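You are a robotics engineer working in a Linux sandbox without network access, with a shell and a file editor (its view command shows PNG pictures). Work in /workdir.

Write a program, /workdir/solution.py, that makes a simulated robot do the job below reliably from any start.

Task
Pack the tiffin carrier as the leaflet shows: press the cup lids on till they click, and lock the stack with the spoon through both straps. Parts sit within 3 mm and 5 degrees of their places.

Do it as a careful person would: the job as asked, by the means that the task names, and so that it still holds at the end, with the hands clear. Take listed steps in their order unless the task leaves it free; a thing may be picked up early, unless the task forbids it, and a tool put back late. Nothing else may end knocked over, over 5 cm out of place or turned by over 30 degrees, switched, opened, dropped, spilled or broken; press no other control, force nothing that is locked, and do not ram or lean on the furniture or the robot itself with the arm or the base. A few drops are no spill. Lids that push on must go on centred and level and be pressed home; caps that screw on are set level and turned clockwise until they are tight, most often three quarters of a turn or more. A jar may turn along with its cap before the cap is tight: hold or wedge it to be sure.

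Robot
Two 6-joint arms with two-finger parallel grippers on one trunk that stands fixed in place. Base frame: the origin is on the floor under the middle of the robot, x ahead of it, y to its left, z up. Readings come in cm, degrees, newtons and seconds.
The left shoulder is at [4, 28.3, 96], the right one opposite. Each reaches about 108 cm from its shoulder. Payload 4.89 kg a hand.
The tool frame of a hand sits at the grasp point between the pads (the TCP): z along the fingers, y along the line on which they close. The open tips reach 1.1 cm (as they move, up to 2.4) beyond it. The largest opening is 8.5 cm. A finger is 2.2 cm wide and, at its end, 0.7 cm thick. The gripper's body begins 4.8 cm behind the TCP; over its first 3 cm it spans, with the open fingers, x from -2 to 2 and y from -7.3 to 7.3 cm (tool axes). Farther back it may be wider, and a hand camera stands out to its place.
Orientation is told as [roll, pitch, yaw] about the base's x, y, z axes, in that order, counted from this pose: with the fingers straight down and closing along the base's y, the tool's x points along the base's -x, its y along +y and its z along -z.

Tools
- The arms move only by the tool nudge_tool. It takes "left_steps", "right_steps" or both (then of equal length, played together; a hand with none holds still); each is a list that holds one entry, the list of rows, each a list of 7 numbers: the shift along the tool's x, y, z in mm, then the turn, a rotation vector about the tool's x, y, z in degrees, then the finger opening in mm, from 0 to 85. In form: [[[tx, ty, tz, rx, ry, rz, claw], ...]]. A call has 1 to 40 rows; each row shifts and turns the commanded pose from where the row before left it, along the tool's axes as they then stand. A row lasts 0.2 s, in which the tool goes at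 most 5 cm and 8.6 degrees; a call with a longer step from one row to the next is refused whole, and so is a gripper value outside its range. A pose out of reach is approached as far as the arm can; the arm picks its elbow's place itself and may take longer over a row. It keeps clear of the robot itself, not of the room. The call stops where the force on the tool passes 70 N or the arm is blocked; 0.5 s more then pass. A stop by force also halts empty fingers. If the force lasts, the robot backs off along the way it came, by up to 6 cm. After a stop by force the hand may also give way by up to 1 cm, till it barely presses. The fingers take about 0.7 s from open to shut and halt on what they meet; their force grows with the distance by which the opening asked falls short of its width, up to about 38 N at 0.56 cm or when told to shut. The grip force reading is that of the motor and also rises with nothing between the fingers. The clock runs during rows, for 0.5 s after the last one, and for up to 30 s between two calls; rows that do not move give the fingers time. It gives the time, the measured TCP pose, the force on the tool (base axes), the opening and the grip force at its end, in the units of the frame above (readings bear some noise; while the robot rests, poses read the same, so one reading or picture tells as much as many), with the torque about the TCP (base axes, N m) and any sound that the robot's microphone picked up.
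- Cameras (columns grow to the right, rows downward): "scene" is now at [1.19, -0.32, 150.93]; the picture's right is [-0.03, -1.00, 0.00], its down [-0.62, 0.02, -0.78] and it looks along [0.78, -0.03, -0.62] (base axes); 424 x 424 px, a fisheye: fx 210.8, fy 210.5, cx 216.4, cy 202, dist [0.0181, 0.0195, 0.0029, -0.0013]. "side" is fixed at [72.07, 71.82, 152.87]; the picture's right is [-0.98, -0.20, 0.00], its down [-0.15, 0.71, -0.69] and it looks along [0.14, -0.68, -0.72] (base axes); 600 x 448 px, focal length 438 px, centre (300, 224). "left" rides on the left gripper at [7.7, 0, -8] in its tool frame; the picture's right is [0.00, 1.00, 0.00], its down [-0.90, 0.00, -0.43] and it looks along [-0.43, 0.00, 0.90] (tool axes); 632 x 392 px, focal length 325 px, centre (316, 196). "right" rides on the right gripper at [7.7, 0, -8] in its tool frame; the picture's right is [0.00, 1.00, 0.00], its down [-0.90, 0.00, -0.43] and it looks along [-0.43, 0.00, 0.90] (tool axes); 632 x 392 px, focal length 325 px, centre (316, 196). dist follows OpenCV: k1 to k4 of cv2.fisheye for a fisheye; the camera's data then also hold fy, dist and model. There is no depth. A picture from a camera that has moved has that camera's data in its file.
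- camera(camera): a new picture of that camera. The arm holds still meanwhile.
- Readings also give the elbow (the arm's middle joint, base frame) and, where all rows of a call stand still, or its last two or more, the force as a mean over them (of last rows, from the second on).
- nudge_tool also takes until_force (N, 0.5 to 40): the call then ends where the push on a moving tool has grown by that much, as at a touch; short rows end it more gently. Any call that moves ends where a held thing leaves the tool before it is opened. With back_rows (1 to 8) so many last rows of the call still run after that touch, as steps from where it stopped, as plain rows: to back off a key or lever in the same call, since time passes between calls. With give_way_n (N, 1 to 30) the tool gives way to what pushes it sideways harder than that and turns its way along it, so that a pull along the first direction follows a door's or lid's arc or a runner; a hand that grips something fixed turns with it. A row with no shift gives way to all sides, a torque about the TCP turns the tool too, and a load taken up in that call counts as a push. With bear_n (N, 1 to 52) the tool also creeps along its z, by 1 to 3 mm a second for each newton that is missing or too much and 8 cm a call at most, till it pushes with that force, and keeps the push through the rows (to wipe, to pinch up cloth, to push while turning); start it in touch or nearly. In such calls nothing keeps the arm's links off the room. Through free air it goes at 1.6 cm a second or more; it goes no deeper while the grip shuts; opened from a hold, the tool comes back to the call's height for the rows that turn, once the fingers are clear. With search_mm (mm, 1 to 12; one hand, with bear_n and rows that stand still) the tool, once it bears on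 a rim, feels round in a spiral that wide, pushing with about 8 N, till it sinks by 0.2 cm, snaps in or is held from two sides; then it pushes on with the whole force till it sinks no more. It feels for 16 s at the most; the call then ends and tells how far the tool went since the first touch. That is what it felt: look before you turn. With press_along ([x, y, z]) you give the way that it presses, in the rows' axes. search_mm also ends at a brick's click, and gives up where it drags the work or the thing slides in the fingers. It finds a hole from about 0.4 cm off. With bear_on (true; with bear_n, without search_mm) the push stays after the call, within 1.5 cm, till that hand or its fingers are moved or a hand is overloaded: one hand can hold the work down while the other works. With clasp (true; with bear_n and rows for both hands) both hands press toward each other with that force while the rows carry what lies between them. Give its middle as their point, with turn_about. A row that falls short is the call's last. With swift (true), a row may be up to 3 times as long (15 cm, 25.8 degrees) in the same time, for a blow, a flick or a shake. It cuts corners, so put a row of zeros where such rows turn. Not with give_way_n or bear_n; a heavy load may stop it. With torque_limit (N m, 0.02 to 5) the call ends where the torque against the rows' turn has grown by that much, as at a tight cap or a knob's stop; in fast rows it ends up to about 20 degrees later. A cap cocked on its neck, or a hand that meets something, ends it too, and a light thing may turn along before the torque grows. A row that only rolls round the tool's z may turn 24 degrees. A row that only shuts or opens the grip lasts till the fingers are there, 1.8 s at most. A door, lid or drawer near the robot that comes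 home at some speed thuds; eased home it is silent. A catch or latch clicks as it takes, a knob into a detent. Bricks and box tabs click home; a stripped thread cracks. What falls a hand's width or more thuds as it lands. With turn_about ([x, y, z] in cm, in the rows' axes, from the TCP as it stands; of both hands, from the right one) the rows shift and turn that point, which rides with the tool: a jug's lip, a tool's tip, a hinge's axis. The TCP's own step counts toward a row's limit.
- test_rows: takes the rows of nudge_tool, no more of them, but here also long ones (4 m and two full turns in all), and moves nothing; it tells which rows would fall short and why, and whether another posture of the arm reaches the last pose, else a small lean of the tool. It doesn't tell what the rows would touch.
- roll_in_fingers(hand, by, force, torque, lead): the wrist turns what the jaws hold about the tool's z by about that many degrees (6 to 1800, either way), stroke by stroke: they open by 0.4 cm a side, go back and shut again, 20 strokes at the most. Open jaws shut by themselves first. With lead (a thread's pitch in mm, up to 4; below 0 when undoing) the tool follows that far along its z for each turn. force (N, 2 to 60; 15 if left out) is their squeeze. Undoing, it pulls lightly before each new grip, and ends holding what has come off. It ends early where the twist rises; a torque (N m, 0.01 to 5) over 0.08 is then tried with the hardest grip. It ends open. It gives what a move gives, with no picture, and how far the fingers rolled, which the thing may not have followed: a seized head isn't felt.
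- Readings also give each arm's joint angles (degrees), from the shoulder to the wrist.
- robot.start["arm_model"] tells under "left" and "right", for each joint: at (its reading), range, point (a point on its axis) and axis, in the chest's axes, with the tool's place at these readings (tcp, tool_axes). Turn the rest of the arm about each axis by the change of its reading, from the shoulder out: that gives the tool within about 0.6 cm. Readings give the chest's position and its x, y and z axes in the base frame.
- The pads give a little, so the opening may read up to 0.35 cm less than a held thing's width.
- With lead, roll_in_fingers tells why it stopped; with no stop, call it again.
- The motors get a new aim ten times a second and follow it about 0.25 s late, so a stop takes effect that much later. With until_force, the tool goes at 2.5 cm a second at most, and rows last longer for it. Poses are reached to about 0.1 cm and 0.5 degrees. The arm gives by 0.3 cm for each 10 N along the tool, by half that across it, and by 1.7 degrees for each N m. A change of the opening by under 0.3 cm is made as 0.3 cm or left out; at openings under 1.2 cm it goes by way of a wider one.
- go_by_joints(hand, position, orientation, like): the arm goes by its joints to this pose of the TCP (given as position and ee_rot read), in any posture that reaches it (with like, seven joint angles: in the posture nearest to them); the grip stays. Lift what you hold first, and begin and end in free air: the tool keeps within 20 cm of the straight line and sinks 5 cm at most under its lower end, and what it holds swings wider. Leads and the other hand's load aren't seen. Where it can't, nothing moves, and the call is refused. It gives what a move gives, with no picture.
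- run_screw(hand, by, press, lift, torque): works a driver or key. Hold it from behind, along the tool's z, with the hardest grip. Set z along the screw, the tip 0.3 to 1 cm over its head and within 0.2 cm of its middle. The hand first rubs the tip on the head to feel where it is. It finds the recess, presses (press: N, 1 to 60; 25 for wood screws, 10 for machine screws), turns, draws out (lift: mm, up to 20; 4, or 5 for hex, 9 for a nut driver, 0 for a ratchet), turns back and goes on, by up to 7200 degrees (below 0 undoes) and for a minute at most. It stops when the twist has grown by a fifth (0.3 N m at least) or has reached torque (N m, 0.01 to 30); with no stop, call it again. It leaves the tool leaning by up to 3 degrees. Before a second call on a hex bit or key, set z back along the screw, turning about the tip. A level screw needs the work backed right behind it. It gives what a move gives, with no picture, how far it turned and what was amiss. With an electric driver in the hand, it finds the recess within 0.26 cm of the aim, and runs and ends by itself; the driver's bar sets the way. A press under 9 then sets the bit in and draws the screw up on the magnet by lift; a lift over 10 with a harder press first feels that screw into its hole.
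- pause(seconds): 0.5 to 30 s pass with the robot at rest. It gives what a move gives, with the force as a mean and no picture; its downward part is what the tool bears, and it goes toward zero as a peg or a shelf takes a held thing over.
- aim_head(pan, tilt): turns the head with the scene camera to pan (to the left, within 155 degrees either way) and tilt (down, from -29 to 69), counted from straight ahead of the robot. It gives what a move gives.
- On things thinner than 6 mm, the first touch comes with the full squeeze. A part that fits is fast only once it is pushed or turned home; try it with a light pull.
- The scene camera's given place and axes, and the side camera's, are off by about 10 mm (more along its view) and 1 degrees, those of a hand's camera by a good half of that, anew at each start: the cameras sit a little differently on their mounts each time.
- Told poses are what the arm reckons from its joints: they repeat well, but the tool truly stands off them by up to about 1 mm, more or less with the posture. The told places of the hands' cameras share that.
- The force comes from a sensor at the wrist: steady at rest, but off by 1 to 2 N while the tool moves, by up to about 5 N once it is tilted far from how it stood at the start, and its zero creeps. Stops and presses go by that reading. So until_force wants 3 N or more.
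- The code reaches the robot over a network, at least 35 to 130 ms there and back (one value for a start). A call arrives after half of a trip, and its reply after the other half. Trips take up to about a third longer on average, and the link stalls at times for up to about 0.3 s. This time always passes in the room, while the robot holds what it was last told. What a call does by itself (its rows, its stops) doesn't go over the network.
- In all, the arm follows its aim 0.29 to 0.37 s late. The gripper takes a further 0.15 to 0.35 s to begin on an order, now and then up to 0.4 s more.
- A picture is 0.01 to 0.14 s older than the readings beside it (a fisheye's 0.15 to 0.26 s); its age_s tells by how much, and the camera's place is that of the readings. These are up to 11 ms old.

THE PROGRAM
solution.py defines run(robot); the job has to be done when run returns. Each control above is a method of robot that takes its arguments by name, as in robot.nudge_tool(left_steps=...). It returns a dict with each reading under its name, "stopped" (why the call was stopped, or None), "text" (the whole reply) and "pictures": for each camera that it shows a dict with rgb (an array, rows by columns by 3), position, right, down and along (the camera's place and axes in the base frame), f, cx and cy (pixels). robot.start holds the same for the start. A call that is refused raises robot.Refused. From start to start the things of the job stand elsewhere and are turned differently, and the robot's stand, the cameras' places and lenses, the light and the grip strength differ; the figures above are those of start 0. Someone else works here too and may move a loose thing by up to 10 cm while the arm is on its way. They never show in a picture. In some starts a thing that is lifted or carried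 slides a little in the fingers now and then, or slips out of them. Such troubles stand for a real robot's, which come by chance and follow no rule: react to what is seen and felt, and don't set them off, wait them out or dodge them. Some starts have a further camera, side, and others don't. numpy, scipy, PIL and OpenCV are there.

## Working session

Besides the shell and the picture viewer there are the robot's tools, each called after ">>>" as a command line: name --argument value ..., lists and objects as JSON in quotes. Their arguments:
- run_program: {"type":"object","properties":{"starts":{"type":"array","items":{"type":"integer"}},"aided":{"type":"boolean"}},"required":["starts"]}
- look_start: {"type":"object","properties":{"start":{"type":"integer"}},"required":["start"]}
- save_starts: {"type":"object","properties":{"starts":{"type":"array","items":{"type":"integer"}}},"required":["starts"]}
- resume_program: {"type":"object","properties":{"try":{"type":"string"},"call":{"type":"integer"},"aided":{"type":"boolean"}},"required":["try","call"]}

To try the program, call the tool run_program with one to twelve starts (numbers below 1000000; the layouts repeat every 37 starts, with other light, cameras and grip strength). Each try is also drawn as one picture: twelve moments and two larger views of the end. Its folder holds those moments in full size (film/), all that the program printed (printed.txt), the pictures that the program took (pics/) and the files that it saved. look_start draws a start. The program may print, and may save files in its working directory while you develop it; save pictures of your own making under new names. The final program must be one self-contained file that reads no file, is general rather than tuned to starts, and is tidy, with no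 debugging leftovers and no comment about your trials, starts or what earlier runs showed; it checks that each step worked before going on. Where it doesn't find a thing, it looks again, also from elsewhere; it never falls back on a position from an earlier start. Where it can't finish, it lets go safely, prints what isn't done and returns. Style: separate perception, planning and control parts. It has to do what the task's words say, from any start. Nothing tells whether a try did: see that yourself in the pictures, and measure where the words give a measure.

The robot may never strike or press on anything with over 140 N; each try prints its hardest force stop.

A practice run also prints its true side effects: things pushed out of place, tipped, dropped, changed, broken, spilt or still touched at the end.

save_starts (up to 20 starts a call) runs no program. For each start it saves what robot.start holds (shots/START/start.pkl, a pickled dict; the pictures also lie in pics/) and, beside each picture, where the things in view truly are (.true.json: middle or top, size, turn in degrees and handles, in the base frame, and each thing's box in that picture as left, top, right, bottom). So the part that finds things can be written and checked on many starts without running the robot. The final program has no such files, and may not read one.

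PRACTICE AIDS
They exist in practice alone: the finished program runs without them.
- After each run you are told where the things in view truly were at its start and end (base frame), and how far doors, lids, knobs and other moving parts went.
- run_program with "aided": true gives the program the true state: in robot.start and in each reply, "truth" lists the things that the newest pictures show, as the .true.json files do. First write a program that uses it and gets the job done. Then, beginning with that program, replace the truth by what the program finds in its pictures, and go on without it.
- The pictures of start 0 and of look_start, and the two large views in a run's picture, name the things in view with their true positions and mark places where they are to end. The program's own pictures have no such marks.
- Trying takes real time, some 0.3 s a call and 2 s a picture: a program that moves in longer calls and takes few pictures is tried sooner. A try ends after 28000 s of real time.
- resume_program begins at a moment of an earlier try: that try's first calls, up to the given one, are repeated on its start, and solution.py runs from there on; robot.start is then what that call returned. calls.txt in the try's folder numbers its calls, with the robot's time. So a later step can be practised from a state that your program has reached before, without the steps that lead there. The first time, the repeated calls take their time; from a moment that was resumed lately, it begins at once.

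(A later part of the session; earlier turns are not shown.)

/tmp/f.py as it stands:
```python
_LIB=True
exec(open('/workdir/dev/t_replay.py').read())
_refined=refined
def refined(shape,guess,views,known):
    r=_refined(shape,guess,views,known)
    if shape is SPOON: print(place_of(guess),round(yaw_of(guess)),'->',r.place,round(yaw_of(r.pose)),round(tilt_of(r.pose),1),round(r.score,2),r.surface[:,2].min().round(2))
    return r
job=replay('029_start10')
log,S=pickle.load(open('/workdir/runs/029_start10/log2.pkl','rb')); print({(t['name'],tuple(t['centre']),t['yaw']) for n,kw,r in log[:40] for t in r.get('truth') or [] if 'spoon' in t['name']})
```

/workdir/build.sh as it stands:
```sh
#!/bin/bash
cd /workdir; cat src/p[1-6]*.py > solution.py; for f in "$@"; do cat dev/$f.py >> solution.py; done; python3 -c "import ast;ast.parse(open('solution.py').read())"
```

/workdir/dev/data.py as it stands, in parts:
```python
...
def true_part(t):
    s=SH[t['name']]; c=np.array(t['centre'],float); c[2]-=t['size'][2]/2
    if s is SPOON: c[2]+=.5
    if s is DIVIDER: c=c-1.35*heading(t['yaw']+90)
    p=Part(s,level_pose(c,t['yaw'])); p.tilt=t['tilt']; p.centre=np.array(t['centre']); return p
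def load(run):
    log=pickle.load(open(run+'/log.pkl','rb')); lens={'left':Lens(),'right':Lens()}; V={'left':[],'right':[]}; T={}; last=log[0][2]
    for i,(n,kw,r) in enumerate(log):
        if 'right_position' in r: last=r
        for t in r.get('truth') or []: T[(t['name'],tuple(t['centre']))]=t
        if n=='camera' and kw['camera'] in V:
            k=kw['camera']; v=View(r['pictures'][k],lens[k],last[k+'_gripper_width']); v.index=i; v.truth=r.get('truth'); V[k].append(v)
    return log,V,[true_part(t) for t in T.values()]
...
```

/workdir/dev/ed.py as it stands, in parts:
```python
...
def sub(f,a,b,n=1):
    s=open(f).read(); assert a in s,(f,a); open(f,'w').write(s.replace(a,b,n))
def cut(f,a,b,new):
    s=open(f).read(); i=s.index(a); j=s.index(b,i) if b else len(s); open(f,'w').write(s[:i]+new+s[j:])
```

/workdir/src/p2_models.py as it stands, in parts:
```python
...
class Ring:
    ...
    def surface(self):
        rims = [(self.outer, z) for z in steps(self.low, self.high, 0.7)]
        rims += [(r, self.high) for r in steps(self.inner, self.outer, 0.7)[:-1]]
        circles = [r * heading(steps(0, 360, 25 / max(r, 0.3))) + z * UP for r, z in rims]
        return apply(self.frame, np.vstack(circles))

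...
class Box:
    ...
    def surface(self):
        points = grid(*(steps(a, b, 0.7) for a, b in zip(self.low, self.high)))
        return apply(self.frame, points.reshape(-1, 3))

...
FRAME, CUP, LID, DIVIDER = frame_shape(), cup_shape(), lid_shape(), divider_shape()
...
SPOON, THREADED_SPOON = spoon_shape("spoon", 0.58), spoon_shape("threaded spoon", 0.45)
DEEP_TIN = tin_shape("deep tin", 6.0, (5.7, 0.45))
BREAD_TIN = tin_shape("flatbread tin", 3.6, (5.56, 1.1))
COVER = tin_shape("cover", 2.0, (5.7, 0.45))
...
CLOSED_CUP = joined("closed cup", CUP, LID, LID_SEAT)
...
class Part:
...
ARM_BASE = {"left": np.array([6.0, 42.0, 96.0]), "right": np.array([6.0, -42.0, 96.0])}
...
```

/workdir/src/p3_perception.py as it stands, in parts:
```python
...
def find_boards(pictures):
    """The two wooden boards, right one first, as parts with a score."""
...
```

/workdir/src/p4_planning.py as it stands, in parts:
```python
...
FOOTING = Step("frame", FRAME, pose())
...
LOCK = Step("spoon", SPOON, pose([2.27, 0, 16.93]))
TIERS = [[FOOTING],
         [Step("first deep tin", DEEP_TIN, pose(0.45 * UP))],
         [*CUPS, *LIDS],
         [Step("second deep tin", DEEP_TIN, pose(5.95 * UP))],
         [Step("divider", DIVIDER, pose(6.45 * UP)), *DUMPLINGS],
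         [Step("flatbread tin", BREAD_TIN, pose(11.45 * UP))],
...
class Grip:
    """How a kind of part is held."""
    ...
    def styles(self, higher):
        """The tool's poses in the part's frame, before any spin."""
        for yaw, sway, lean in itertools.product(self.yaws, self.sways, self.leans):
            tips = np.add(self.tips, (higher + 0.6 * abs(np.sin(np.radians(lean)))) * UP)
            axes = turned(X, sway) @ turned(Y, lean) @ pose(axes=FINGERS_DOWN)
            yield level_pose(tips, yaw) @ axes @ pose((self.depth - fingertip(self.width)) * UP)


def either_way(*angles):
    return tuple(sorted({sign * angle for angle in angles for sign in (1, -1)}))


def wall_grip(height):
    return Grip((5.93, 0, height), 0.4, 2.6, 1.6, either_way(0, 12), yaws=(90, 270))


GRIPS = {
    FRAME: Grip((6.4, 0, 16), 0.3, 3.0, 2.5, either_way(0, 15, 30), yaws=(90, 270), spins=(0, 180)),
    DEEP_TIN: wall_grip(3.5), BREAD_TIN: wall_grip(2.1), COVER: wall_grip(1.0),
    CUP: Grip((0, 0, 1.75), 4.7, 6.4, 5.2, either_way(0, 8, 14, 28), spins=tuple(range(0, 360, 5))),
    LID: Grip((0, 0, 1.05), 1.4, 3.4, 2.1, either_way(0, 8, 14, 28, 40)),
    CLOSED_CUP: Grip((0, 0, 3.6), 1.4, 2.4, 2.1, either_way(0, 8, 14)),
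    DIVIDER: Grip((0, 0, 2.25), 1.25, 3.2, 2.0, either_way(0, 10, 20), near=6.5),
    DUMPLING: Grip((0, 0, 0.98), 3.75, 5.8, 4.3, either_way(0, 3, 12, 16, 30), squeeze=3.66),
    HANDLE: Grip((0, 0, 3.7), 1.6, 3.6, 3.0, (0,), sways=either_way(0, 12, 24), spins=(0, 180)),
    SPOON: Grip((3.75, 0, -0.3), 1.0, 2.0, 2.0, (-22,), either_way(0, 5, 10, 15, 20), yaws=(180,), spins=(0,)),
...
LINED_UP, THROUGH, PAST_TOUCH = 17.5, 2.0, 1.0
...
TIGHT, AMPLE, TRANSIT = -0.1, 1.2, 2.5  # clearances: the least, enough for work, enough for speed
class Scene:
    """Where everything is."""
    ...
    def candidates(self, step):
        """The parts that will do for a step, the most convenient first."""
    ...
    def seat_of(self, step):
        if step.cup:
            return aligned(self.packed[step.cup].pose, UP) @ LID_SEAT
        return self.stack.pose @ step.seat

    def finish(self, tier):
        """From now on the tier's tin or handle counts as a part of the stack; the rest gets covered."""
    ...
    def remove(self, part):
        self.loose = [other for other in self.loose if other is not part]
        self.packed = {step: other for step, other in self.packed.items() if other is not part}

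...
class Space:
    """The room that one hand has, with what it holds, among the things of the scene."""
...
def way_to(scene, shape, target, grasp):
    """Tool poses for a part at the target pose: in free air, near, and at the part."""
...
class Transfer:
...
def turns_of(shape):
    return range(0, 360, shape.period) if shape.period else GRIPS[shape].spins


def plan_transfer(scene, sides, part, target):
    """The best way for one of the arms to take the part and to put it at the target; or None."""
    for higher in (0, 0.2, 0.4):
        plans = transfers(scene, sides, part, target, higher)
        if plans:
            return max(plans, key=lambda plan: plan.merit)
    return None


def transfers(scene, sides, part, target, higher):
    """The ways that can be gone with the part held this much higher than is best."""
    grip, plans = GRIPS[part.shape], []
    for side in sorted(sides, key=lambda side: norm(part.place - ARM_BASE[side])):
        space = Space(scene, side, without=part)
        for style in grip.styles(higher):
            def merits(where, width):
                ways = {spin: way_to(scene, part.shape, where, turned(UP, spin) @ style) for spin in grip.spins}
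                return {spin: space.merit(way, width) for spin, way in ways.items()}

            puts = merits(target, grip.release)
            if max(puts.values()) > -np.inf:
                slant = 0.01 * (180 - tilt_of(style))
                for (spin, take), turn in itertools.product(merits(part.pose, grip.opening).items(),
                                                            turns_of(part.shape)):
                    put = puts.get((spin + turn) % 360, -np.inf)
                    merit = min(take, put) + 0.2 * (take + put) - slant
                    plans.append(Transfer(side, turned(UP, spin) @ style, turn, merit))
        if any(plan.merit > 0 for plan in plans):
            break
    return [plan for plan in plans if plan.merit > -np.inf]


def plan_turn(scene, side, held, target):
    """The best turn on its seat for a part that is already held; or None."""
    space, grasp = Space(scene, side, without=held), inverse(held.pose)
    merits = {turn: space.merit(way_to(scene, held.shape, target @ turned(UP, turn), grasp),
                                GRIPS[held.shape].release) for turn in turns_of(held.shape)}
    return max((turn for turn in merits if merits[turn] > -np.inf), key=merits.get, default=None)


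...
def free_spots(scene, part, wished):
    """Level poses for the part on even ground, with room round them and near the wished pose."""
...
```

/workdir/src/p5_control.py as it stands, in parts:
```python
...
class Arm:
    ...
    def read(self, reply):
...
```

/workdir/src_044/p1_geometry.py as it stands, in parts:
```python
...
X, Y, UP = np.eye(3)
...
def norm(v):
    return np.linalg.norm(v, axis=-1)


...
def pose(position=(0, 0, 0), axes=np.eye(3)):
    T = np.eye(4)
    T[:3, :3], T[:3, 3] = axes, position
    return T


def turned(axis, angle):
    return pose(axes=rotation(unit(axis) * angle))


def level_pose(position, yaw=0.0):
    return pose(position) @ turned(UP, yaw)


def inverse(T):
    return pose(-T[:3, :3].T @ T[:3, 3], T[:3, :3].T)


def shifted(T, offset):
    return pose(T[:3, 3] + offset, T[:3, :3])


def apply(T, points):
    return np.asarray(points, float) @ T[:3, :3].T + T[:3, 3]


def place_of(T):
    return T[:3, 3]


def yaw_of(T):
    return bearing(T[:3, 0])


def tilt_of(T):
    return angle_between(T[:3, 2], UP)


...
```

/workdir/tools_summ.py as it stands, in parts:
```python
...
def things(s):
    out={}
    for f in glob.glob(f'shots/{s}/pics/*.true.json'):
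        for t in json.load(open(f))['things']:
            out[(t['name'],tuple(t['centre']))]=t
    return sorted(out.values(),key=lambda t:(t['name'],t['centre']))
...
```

```bash
cd /workdir; ls dev; ls shots | tr '\n' ' '; cat dev/data.py; for f in dev/t_plan*.py; do echo == $f; cat $f; done | head -90
```

```text
boards_part.py
calib_test.py
calls.py
cam.py
data.py
data2.py
dumps.py
e1.py
e2.py
e3.py
e4.py
e5.py
e6.py
e7.py
ed.py
lib0.py
lib1.py
lows.py
mont.py
mosaic.py
moves.py
o.sh
prof.py
rec.py
resume.sh
show.py
slips.py
stop4.py
survey.py
t_boards.py
t_cal2.py
t_calib.py
t_cands.py
t_fall0.py
t_fall1.py
t_fall2.py
t_fall3.py
t_find.py
t_hand.py
t_hand2.py
t_held.py
t_l18.py
t_plan.py
t_rank.py
t_replay.py
t_sag.py
t_sat.py
t_sat2.py
t_sp.py
t_sp2.py
t_sp22.py
t_sp3.py
t_survey.py
t_yaw.py
topple.py
tr.sh
trace.py
wrap.py
zoom.py
0 1 10 11 12 13 14 15 16 17 18 19 2 20 21 22 23 24 25 26 27 28 29 3 30 31 32 33 34 35 36 4 5 6 7 8 9 import sys,pickle,time,glob,re; sys.path.insert(0,'/workdir')
import numpy as np
for f in ('p1_geometry','p2_models','p3_perception','p4_planning'): exec(compile(open(f'/workdir/src/{f}.py').read(),f,'exec'))
np.set_printoptions(precision=2,suppress=True,linewidth=200)
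SH={'tiffin frame':FRAME,'locking spoon':SPOON,'relish cup lid':LID,'tiffin cover':COVER,'tiffin divider':DIVIDER,'fried dumpling':DUMPLING,'deep tiffin tin':DEEP_TIN,'flatbread tin':BREAD_TIN,'relish cup':CUP,'tiffin handle':HANDLE}
def true_part(t):
    s=SH[t['name']]; c=np.array(t['centre'],float); c[2]-=t['size'][2]/2
    if s is SPOON: c[2]+=.5
    if s is DIVIDER: c=c-1.35*heading(t['yaw']+90)
    p=Part(s,level_pose(c,t['yaw'])); p.tilt=t['tilt']; p.centre=np.array(t['centre']); return p
def load(run):
    log=pickle.load(open(run+'/log.pkl','rb')); lens={'left':Lens(),'right':Lens()}; V={'left':[],'right':[]}; T={}; last=log[0][2]
    for i,(n,kw,r) in enumerate(log):
        if 'right_position' in r: last=r
        for t in r.get('truth') or []: T[(t['name'],tuple(t['centre']))]=t
        if n=='camera' and kw['camera'] in V:
            k=kw['camera']; v=View(r['pictures'][k],lens[k],last[k+'_gripper_width']); v.index=i; v.truth=r.get('truth'); V[k].append(v)
    return log,V,[true_part(t) for t in T.values()]
def draw(view,parts,scale=1,box=None,others=True,gain=None):
    im=view.rgb[:,:,::-1]; 
    x0,y0,x1,y1=box or (0,0,632,392)
    im=cv2.warpAffine(im,np.float32([[scale,0,(-x0+.5)*scale-.5],[0,scale,(-y0+.5)*scale-.5]]),(int((x1-x0)*scale),int((y1-y0)*scale)),flags=cv2.INTER_CUBIC)
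    im=np.uint8(np.clip(im/(gain or np.percentile(im,99.5)),0,1)**.8*255).copy()
    for p in parts:
        ch=visible_samples(p,view,[q for q in parts if q is not p] if others else [])
        P=edge_points(moved(p.pose,p.shape.edges[ch]),place_of(view.camera))
        for u,v in (view.project(P)-[x0,y0]+.5)*scale-.5: cv2.circle(im,(int(round(u)),int(round(v))),1 if scale>2 else 0,(0,255,0),-1)
    return im
def crop(view,part,parts=None,size=240):
    uv=view.project(apply(part.pose,part.shape.surface)); c=(uv.max(0)+uv.min(0))/2; h=(uv.max(0)-uv.min(0)).max()*.56
    return cv2.resize(draw(view,[part] if parts is None else parts,size/(2*h),(c[0]-h,c[1]-h,c[0]+h,c[1]+h)),(size,size))
def d6(T): return np.r_[place_of(T),rotation_vector(T[:3,:3])]
def true_lens(W,P):
    """lens from the true heights of flat parts, without the pads"""
    calibrate_by_pads(W); lens=W[0].lens
    flat=[p for p in P if p.tilt<1 and p.shape in (CUP,LID,DEEP_TIN,BREAD_TIN,COVER,FRAME)]
    flat=[p for p in flat if fit(p,W,leeway(p.shape)).score>.3]
    for it,spread in enumerate([.3,.2,.15,.1,.06,.06,.06]):
        N=np.eye(6)*.1; g=np.zeros(6)
        for p in flat:
            for v in W:
                ch=visible_samples(p,v)
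                if ch.sum()<8: continue
                m=match_edges(v,moved(p.pose,p.shape.edges[ch]),spread); J=m.jacobian(v.camera); N+=J.T*m.weights@J*10; g+=J.T*m.weights@m.offsets*10
        lens.correction=nudged(lens.correction,-np.linalg.solve(N,g))
    for v in W: v.mask_fingers()
RUNS=sorted(glob.glob('/workdir/runs/017*'))+sorted(glob.glob('/workdir/runs/018*'))
== dev/t_plan.py
exec(open('/workdir/dev/data.py').read())
import json
from tools_summ import things
def true_scene(s):
    d=pickle.load(open(f'/workdir/shots/{s}/start.pkl','rb')); B=find_boards([p for k,p in d['pictures'].items() if k!='side'])
    P=[true_part(t) for t in things(s)]; sp=[p for p in P if p.shape is SPOON][0]
    B[0].pose=level_pose([*(sp.pose@turned(UP,90)@pose([-13.83,-3.5,0]))[:2,3],74],yaw_of(sp.pose)+90)
    sc=Scene(B); sc.loose=P; sc.frame_missing=False
    for p in P:
        if 10<p.tilt<70:
            b=min(B,key=lambda b:norm(b.place-p.centre)); l=apply(inverse(b.pose),p.centre)[:2]; k=np.argmax(abs(l)/b.shape.surface[:,:2].max(0))
            out=b.pose[:3,k]*np.sign(l[k]); p.pose=pose(p.centre)@turned(np.cross(UP,out),p.tilt)@pose(-p.centre)@p.pose
            p.pose=shifted(p.pose,(74-p.surface[:,2].min())*UP)
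    return sc
def say(name,plan,t):
    return f'{name[:5]}:'+('NONE' if plan is None else f'{plan.side[0]}{180-tilt_of(plan.grasp):.0f}/{plan.merit:.1f}')
if __name__=='__main__':
  for s in map(int,sys.argv[1:]):
    sc=true_scene(s); o=[]; t=time.time(); sides=['right'] if s==1 else ['left','right']
    fr=[p for p in sc.loose if p.shape is FRAME][0]
    spot=free_spots(sc,fr,steps(-9,1,1),steps(-7,7,1))[0]; tg=level_pose(spot,yaw_of(sc.table)-90)
    o.append(str(np.round(spot[:2]))+say('frame',plan_transfer(sc,sides,fr,tg),t)); sc.loose.remove(fr); fr.pose=tg; sc.stack=fr
    lids=[Step('lid',LID,c.seat@LID_SEAT) for c in CUPS]
    for st in [FIRST_TIN,*CUPS,*lids,SECOND_TIN,*SNACKS,*TOPS,LOCK]:
        c=[p for p in sc.loose if p.shape is st.shape]
        if not c: continue
        p=min(c,key=lambda p:p.tilt); tg=sc.stack.pose@st.seat
        if st is LOCK: tg=tg@pose([8,0,0])
        o.append(('*' if 10<p.tilt<70 else '')+say(st.shape.name,plan_transfer(sc,sides,p,tg),t)); sc.loose.remove(p); p.pose=tg
        if st.shape.radius>6: sc.stack.shape=joined('stack',sc.stack.shape,p.shape,st.seat); sc.packed={}
        else: sc.packed[st]=p
    print(s,*o,f'{time.time()-t:.0f}s',flush=True)
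```

```bash
cd /workdir; cat > /tmp/e.py <<'E'
exec(open('/workdir/dev/ed.py').read())
sub(p4,'''def wall_grip(height):
    return Grip((5.93, 0, height), 0.4, 2.6, 1.6, either_way(0, 12), yaws=(90, 270))
''','''def wall_grip(tin, depth):
    return Grip((5.93, 0, tin.height - depth / 2), 0.4, 2.6, 1.6, either_way(0, 12, 24, 36), yaws=(90, 270),
                depth=depth / 2)
''')
sub(p4,"DEEP_TIN: wall_grip(3.5), BREAD_TIN: wall_grip(2.1), COVER: wall_grip(1.0),","DEEP_TIN: wall_grip(DEEP_TIN, 2.5), BREAD_TIN: wall_grip(BREAD_TIN, 1.5), COVER: wall_grip(COVER, 1.0),")
sub(p4,"either_way(0, 8, 14, 28), spins=tuple(range(0, 360, 5))","either_way(0, 8, 14, 28, 42), spins=tuple(range(0, 360, 5))")
sub(p4,"either_way(0, 10, 20), near=6.5","either_way(0, 10, 20, 32), near=6.5")
sub(p4,"3.6, 3.0, (0,), sways=either_way(0, 12, 24), spins=(0, 180))","3.6, 3.0, either_way(0, 20), either_way(0, 12, 24, 36), spins=(0, 180))")
cut(p4,'def transfers(scene','def plan_turn','''def transfers(scene, sides, part, target, higher):
    """The better ways that can be gone with the part held this much higher than is best."""
    grip, plans = GRIPS[part.shape], []
    for side in sorted(sides, key=lambda side: norm(part.place - ARM_BASE[side])):
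        space = Space(scene, side, without=part)
        for style in sorted(grip.styles(higher), key=slant_of):
            def merits(where, width):
                for spin in grip.spins:
                    yield space.merit(way_to(scene, part.shape, where, turned(UP, spin) @ style), width)

            if any(plan.merit > joint_merit(AMPLE, AMPLE, style) for plan in plans):
                break
            ends = (part.pose, grip.opening), (target, grip.release)
            if all(any(merit > -np.inf for merit in merits(*end)) for end in ends):
                takes, puts = (dict(zip(grip.spins, merits(*end))) for end in ends)
                for spin, turn in itertools.product(grip.spins, turns_of(part.shape)):
                    merit = joint_merit(takes[spin], puts.get((spin + turn) % 360, -np.inf), style)
                    plans.append(Transfer(side, turned(UP, spin) @ style, turn, merit))
        if any(plan.merit > 0 for plan in plans):
            break
    return [plan for plan in plans if plan.merit > -np.inf]


''')
sub(p4,'''def plan_transfer(scene, sides, part, target):''','''def slant_of(grasp):
    return 180 - tilt_of(grasp)


def joint_merit(take, put, grasp):
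    """Of a transfer, given the merits of the ways at its two ends."""
    return min(take, put) + 0.2 * (take + put) - 0.01 * slant_of(grasp)


def plan_transfer(scene, sides, part, target):''')
E
python3 /tmp/e.py; sed -n '/^def transfers/,/^def plan_righting/p' src/p4_planning.py | tail -16; cat dev/ed.py
cat > dev/t_plan.py <<'E'
exec(open('/workdir/dev/data.py').read())
from tools_summ import things
def true_scene(s):
    d=pickle.load(open(f'/workdir/shots/{s}/start.pkl','rb')); B=find_boards([p for k,p in d['pictures'].items() if k!='side'])
    P=[true_part(t) for t in things(s)]; sp=[p for p in P if p.shape is SPOON][0]
    B[0].pose=level_pose([*(sp.pose@turned(UP,90)@pose([-13.83,-3.5,0]))[:2,3],74],yaw_of(sp.pose)+90)
    sc=Scene(B); sc.loose=P
    for p in P:
        if 10<p.tilt<70:
            b=min(B,key=lambda b:norm(b.place-p.centre)); l=apply(inverse(b.pose),p.centre)[:2]; k=np.argmax(abs(l)/b.shape.surface[:,:2].max(0))
            out=b.pose[:3,k]*np.sign(l[k]); p.pose=pose(p.centre)@turned(np.cross(UP,out),p.tilt)@pose(-p.centre)@p.pose
            p.pose=shifted(p.pose,(74-p.surface[:,2].min())*UP)
    return sc
def say(plan): return 'NONE' if plan is None else f'{plan.side[0]}{slant_of(plan.grasp):.0f}/{plan.merit:.1f}'
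def shift(sc,sides,p,spots):
    for spot in spots:
        plan=plan_transfer(sc,sides,p,spot)
        if plan: p.pose=spot@turned(UP,plan.turn); return say(plan)
    return 'NONE'
def play(sc,sides):
    o=[]; fr=sc.candidates(FOOTING)[0]; spots=free_spots(sc,fr,sc.site)
    if not spots:
        q=min((p for p in sc.loose if p is not fr),key=lambda part:norm(part.surface-place_of(sc.site)).min()); o.append('room:'+shift(sc,sides,q,free_spots(sc,q,q.pose))); spots=free_spots(sc,fr,sc.site)
    o.append('fr:'+shift(sc,sides,fr,spots)); sc.remove(fr); sc.stack=Part(FRAME,level_pose(fr.place,yaw_of(sc.site))); sc.done.append(FOOTING)
    for tier in TIERS[1:]:
        for st in tier:
            if not any(p.shape is st.shape for p in sc.loose): continue
            tg=sc.seat_of(st)@pose(LINED_UP*X*(st is LOCK)) if not st.cup or st.cup in sc.packed else None
            if tg is None: continue
            pre=''
            for k in range(2):
                plans=((p,plan_transfer(sc,sides,p,tg)) for p in sc.candidates(st)); p,plan=next(((p,q) for p,q in plans if q),(sc.candidates(st)[0],None))
                if plan or k: break
                pre='['+shift(sc,sides,p,free_spots(sc,p,p.pose))+']'
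            if pre or not plan or plan.merit<.15 or slant_of(plan.grasp)>15 and st is not LOCK: o.append(st.shape.name[:5]+':'+pre+say(plan))
            sc.remove(p); p.pose=tg
            if st.cup: sc.done.append(st); sc.packed[st.cup].shape=CLOSED_CUP
            elif st is LOCK:
                p.shape=THREADED_SPOON; p.pose=sc.seat_of(st)@pose(1.8*X); sc.packed[st]=p; o.append('home:'+say(plan_transfer(sc,sides,p,sc.seat_of(st))))
            else: sc.packed[st]=p
        sc.finish(tier)
    return o
if __name__=='__main__':
  for s in map(int,sys.argv[1:]):
    t=time.time(); sc=true_scene(s); print(s,*play(sc,['right'] if s==1 else ['left','right']),f'{time.time()-t:.0f}s',flush=True)
E
export OMP_NUM_THREADS=1; (timeout 570 python3 dev/t_plan.py 24 28 $(seq 0 2 22) 26 30 32 34 36 > /tmp/a.txt 2>&1 & timeout 570 python3 dev/t_plan.py $(seq 1 2 35) > /tmp/b.txt 2>&1; wait); cat /tmp/a.txt /tmp/b.txt
```

```text
                    merit = joint_merit(takes[spin], puts.get((spin + turn) % 360, -np.inf), style)
                    plans.append(Transfer(side, turned(UP, spin) @ style, turn, merit))
        if any(plan.merit > 0 for plan in plans):
            break
    return [plan for plan in plans if plan.merit > -np.inf]


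def plan_turn(scene, side, held, target):
    """The best turn on its seat for a part that is already held; or None."""
    space, grasp = Space(scene, side, without=held), inverse(held.pose)
    merits = {turn: space.merit(way_to(scene, held.shape, target @ turned(UP, turn), grasp),
                                GRIPS[held.shape].release) for turn in turns_of(held.shape)}
    return max((turn for turn in merits if merits[turn] > -np.inf), key=merits.get, default=None)


def plan_righting(scene, sides, part):
p1='/workdir/src/p1_geometry.py';p2='/workdir/src/p2_models.py'; p3='/workdir/src/p3_perception.py'; p4='/workdir/src/p4_planning.py'; p5='/workdir/src/p5_control.py'; p6='/workdir/src/p6_job.py'; tr='/workdir/dev/trace.py'
def sub(f,a,b,n=1):
    s=open(f).read(); assert a in s,(f,a); open(f,'w').write(s.replace(a,b,n))
def cut(f,a,b,new):
    s=open(f).read(); i=s.index(a); j=s.index(b,i) if b else len(s); open(f,'w').write(s[:i]+new+s[j:])
24 fr:r0/1.7 flatb:l24/1.4 spoon:r29/0.0 home:r26/1.4 57s
28 fr:r0/1.7 cup:[r42/1.2]r14/0.7 home:r26/1.4 81s
0 fr:r0/1.6 cup:r8/0.0 spoon:r29/0.0 home:r26/1.4 46s
2 fr:l0/1.7 home:r26/1.4 48s
4 fr:r15/1.4 home:r26/1.4 54s
6 fr:r0/1.7 home:r26/1.4 58s
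8 fr:r0/1.7 home:r26/1.4 58s
10 fr:r15/1.5 home:r26/1.4 58s
12 fr:r15/1.5 home:r26/1.4 60s
1 fr:r0/1.7 home:r26/1.4 65s
3 fr:r0/1.7 home:r26/1.4 63s
5 fr:r15/1.5 home:r26/1.4 60s
7 fr:r0/1.6 lid:r28/0.2 home:r26/1.4 52s
9 fr:r15/1.5 home:r26/1.4 52s
11 fr:r0/1.7 flatb:l24/1.4 home:r26/1.4 58s
13 fr:r15/1.5 home:r26/1.4 59s
15 fr:r0/1.6 home:r26/1.4 57s
17 fr:r0/1.7 home:r26/1.4 59s
```

```bash
cd /workdir; grep -n -B14 -A6 "closed cup slipped" runs/047_start43/out.txt | cut -c1-190; echo; grep -n -B8 -A8 "carrier isn't" runs/047_start20/out.txt | cut -c1-190; ./build.sh trace; export OMP_NUM_THREADS=1; (python3 dev/t_plan.py 14 16 18 20 22 26 30 32 34 36 $(seq 19 2 35) > /tmp/a.txt 2>&1 &)
```

```text
58-[215]    held lid s0.55 tilt 0.1 at [70.92 -4.53 94.02] moved [ 0.01 -0.01 -0.    0.   -0.   -0.09]
59-[215]    stack 1 stack s0.62 tilt 0.0/0 err [ 0.02 -0.1   0.2 ] yaw 0.3
60-[219]    held lid s0.56 tilt 0.0 at [72.42 -3.55 81.07] moved [ 0.01 -0.01 -0.    0.   -0.   -0.09]
61-[219]    stack 2 stack s0.61 tilt 0.0/0 err [ 0.01 -0.09  0.12] yaw 0.4
62-[222]    lowered 0.08 miss [-0.    0.04  0.08] F [ 0.4 -0.5  0.7] w 1.37
63-[223]    REPLY stopped in row 30 (right hand): the force on the tool changed by as much as was asked; the commanded pose now lies on the row's li snap
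64-[235]    stack 3 stack s0.58 tilt 0.0/0 err [ 0.02 -0.08  0.17] yaw 0.3
65-[235]   SEAT green relish s0.59 off [-0.19  0.15 -0.01] tilt 0.3 yaw -0.0 misfit 0.81 true [-0.2  0.2  0. ] 0
66-[235]   SEAT red relish s0.73 off [-0.04 -0.05  0.03] tilt 0.6 yaw 0.0 misfit 0.21 true [-0.02 -0.05  0.  ] 0
67-[235]   SEAT yellow relish s0.75 off [-0.05 -0.04  0.03] tilt 0.9 yaw 0.0 misfit 0.21 true [-0.08  0.05  0.  ] 0
68-[235]   stock
69-[235] PICK closed cup [72.46 -3.37 74.94] right slant 8 merit 1.02 t=427 sim=566
70-[240]    follow 2 True closed cup s0.67 tilt 0.6/0 err [ 0.03 -0.08  0.01] raw s0.67 z 74.91 t 0.6
71-[244]    REPLY stopped in row 7 (right hand): the held thing left the tool; the commanded pose is now the measured one 
72:Setback: the closed cup slipped out of the fingers.
73-[256]    stack 3 stack s0.55 tilt 0.0/0 err [ 0.02 -0.08  0.15] yaw 0.3
74-[256]   SEAT red relish s0.70 off [-0.02 -0.03  0.02] tilt 0.3 yaw 0.0 misfit 0.14 true [-0.02 -0.05  0.  ] 0
75-[256]   SEAT yellow relish s0.73 off [-0.09 -0.02  0.02] tilt 0.3 yaw 0.0 misfit 0.32 true [-0.08  0.05  0.  ] 0
76-[256] look over [72.7  -3.4  84.27] ['closed cup']
77-[266]    now missing ['closed cup'] deep tin s0.66 tilt 14.5/14 err [0.08 0.8  0.21]
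78-[266] look over [72.53 -3.38 74.91] ['closed cup']

2-    {'left': array([-0.19,  0.09, -0.98, -0.03,  0.13, -0.02]), 'right': array([-0.03,  0.24,  0.57,  0.24,  0.81, -0.24])} 
3-    handle:0.75/0 spoon:0.69/0 cup:0.67/0 cup:0.66/0 cup:0.66/0 lid:0.61/0 lid:0.57/0 divider:0.55/0 lid:0.56/0 dumpling:0.71/0 dumpling:0.70/0 dumpling:0.63/0 cover:0.62/0 flatbread tin:0
4-[39]   stock
5-[39] PICK frame [ 79.72 -10.72  74.04] right slant 0 merit 1.67 t=114 sim=75
6-[46]    follow 2 True frame s0.65 tilt 0.0/0 err [ 0.07 -0.11  0.05] yaw 0.4 raw s0.65 z 73.93 t 0.1
7-[52]    held frame s0.58 tilt 0.4/1 err [ 0.06 -0.05  0.02] yaw -0.1 moved [-0.06  0.1   0.   -0.    0.    0.25]
8-[55]    lowered -0.00 miss [-0.03  0.01 -0.  ] F [ 0.3 -1.6 -1.5] w 0.27
9-[66]    stack 3 frame s0.04 tilt 0.0 at [69.82 -7.69 73.99]
10:Setback: the carrier isn't where it was.
11-[77] FOUND STACK frame s0.00 tilt 0.0/0 err [ 0.04 -0.15  0.05] yaw 0.2
12-[84]    stack 3 frame s0.69 tilt 0.0/0 err [ 0.04 -0.12  0.03] yaw 0.4
13-[84] look over [ 72.36 -10.21  98.71] []
14-[95]    now missing [] deep tin s0.58 tilt 0.0/0 err [-0.06 -0.1   0.  ]
15-[95]   stock
16-[95]   stock
17-[95] PICK deep tin [69.84 11.38 75.6 ] left slant 0 merit 1.67 t=186 sim=180
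18-[102]    follow 2 True deep tin s0.58 tilt 0.0/0 err [-0.   -0.03  0.  ] raw s0.59 z 75.65 t 0.2
```

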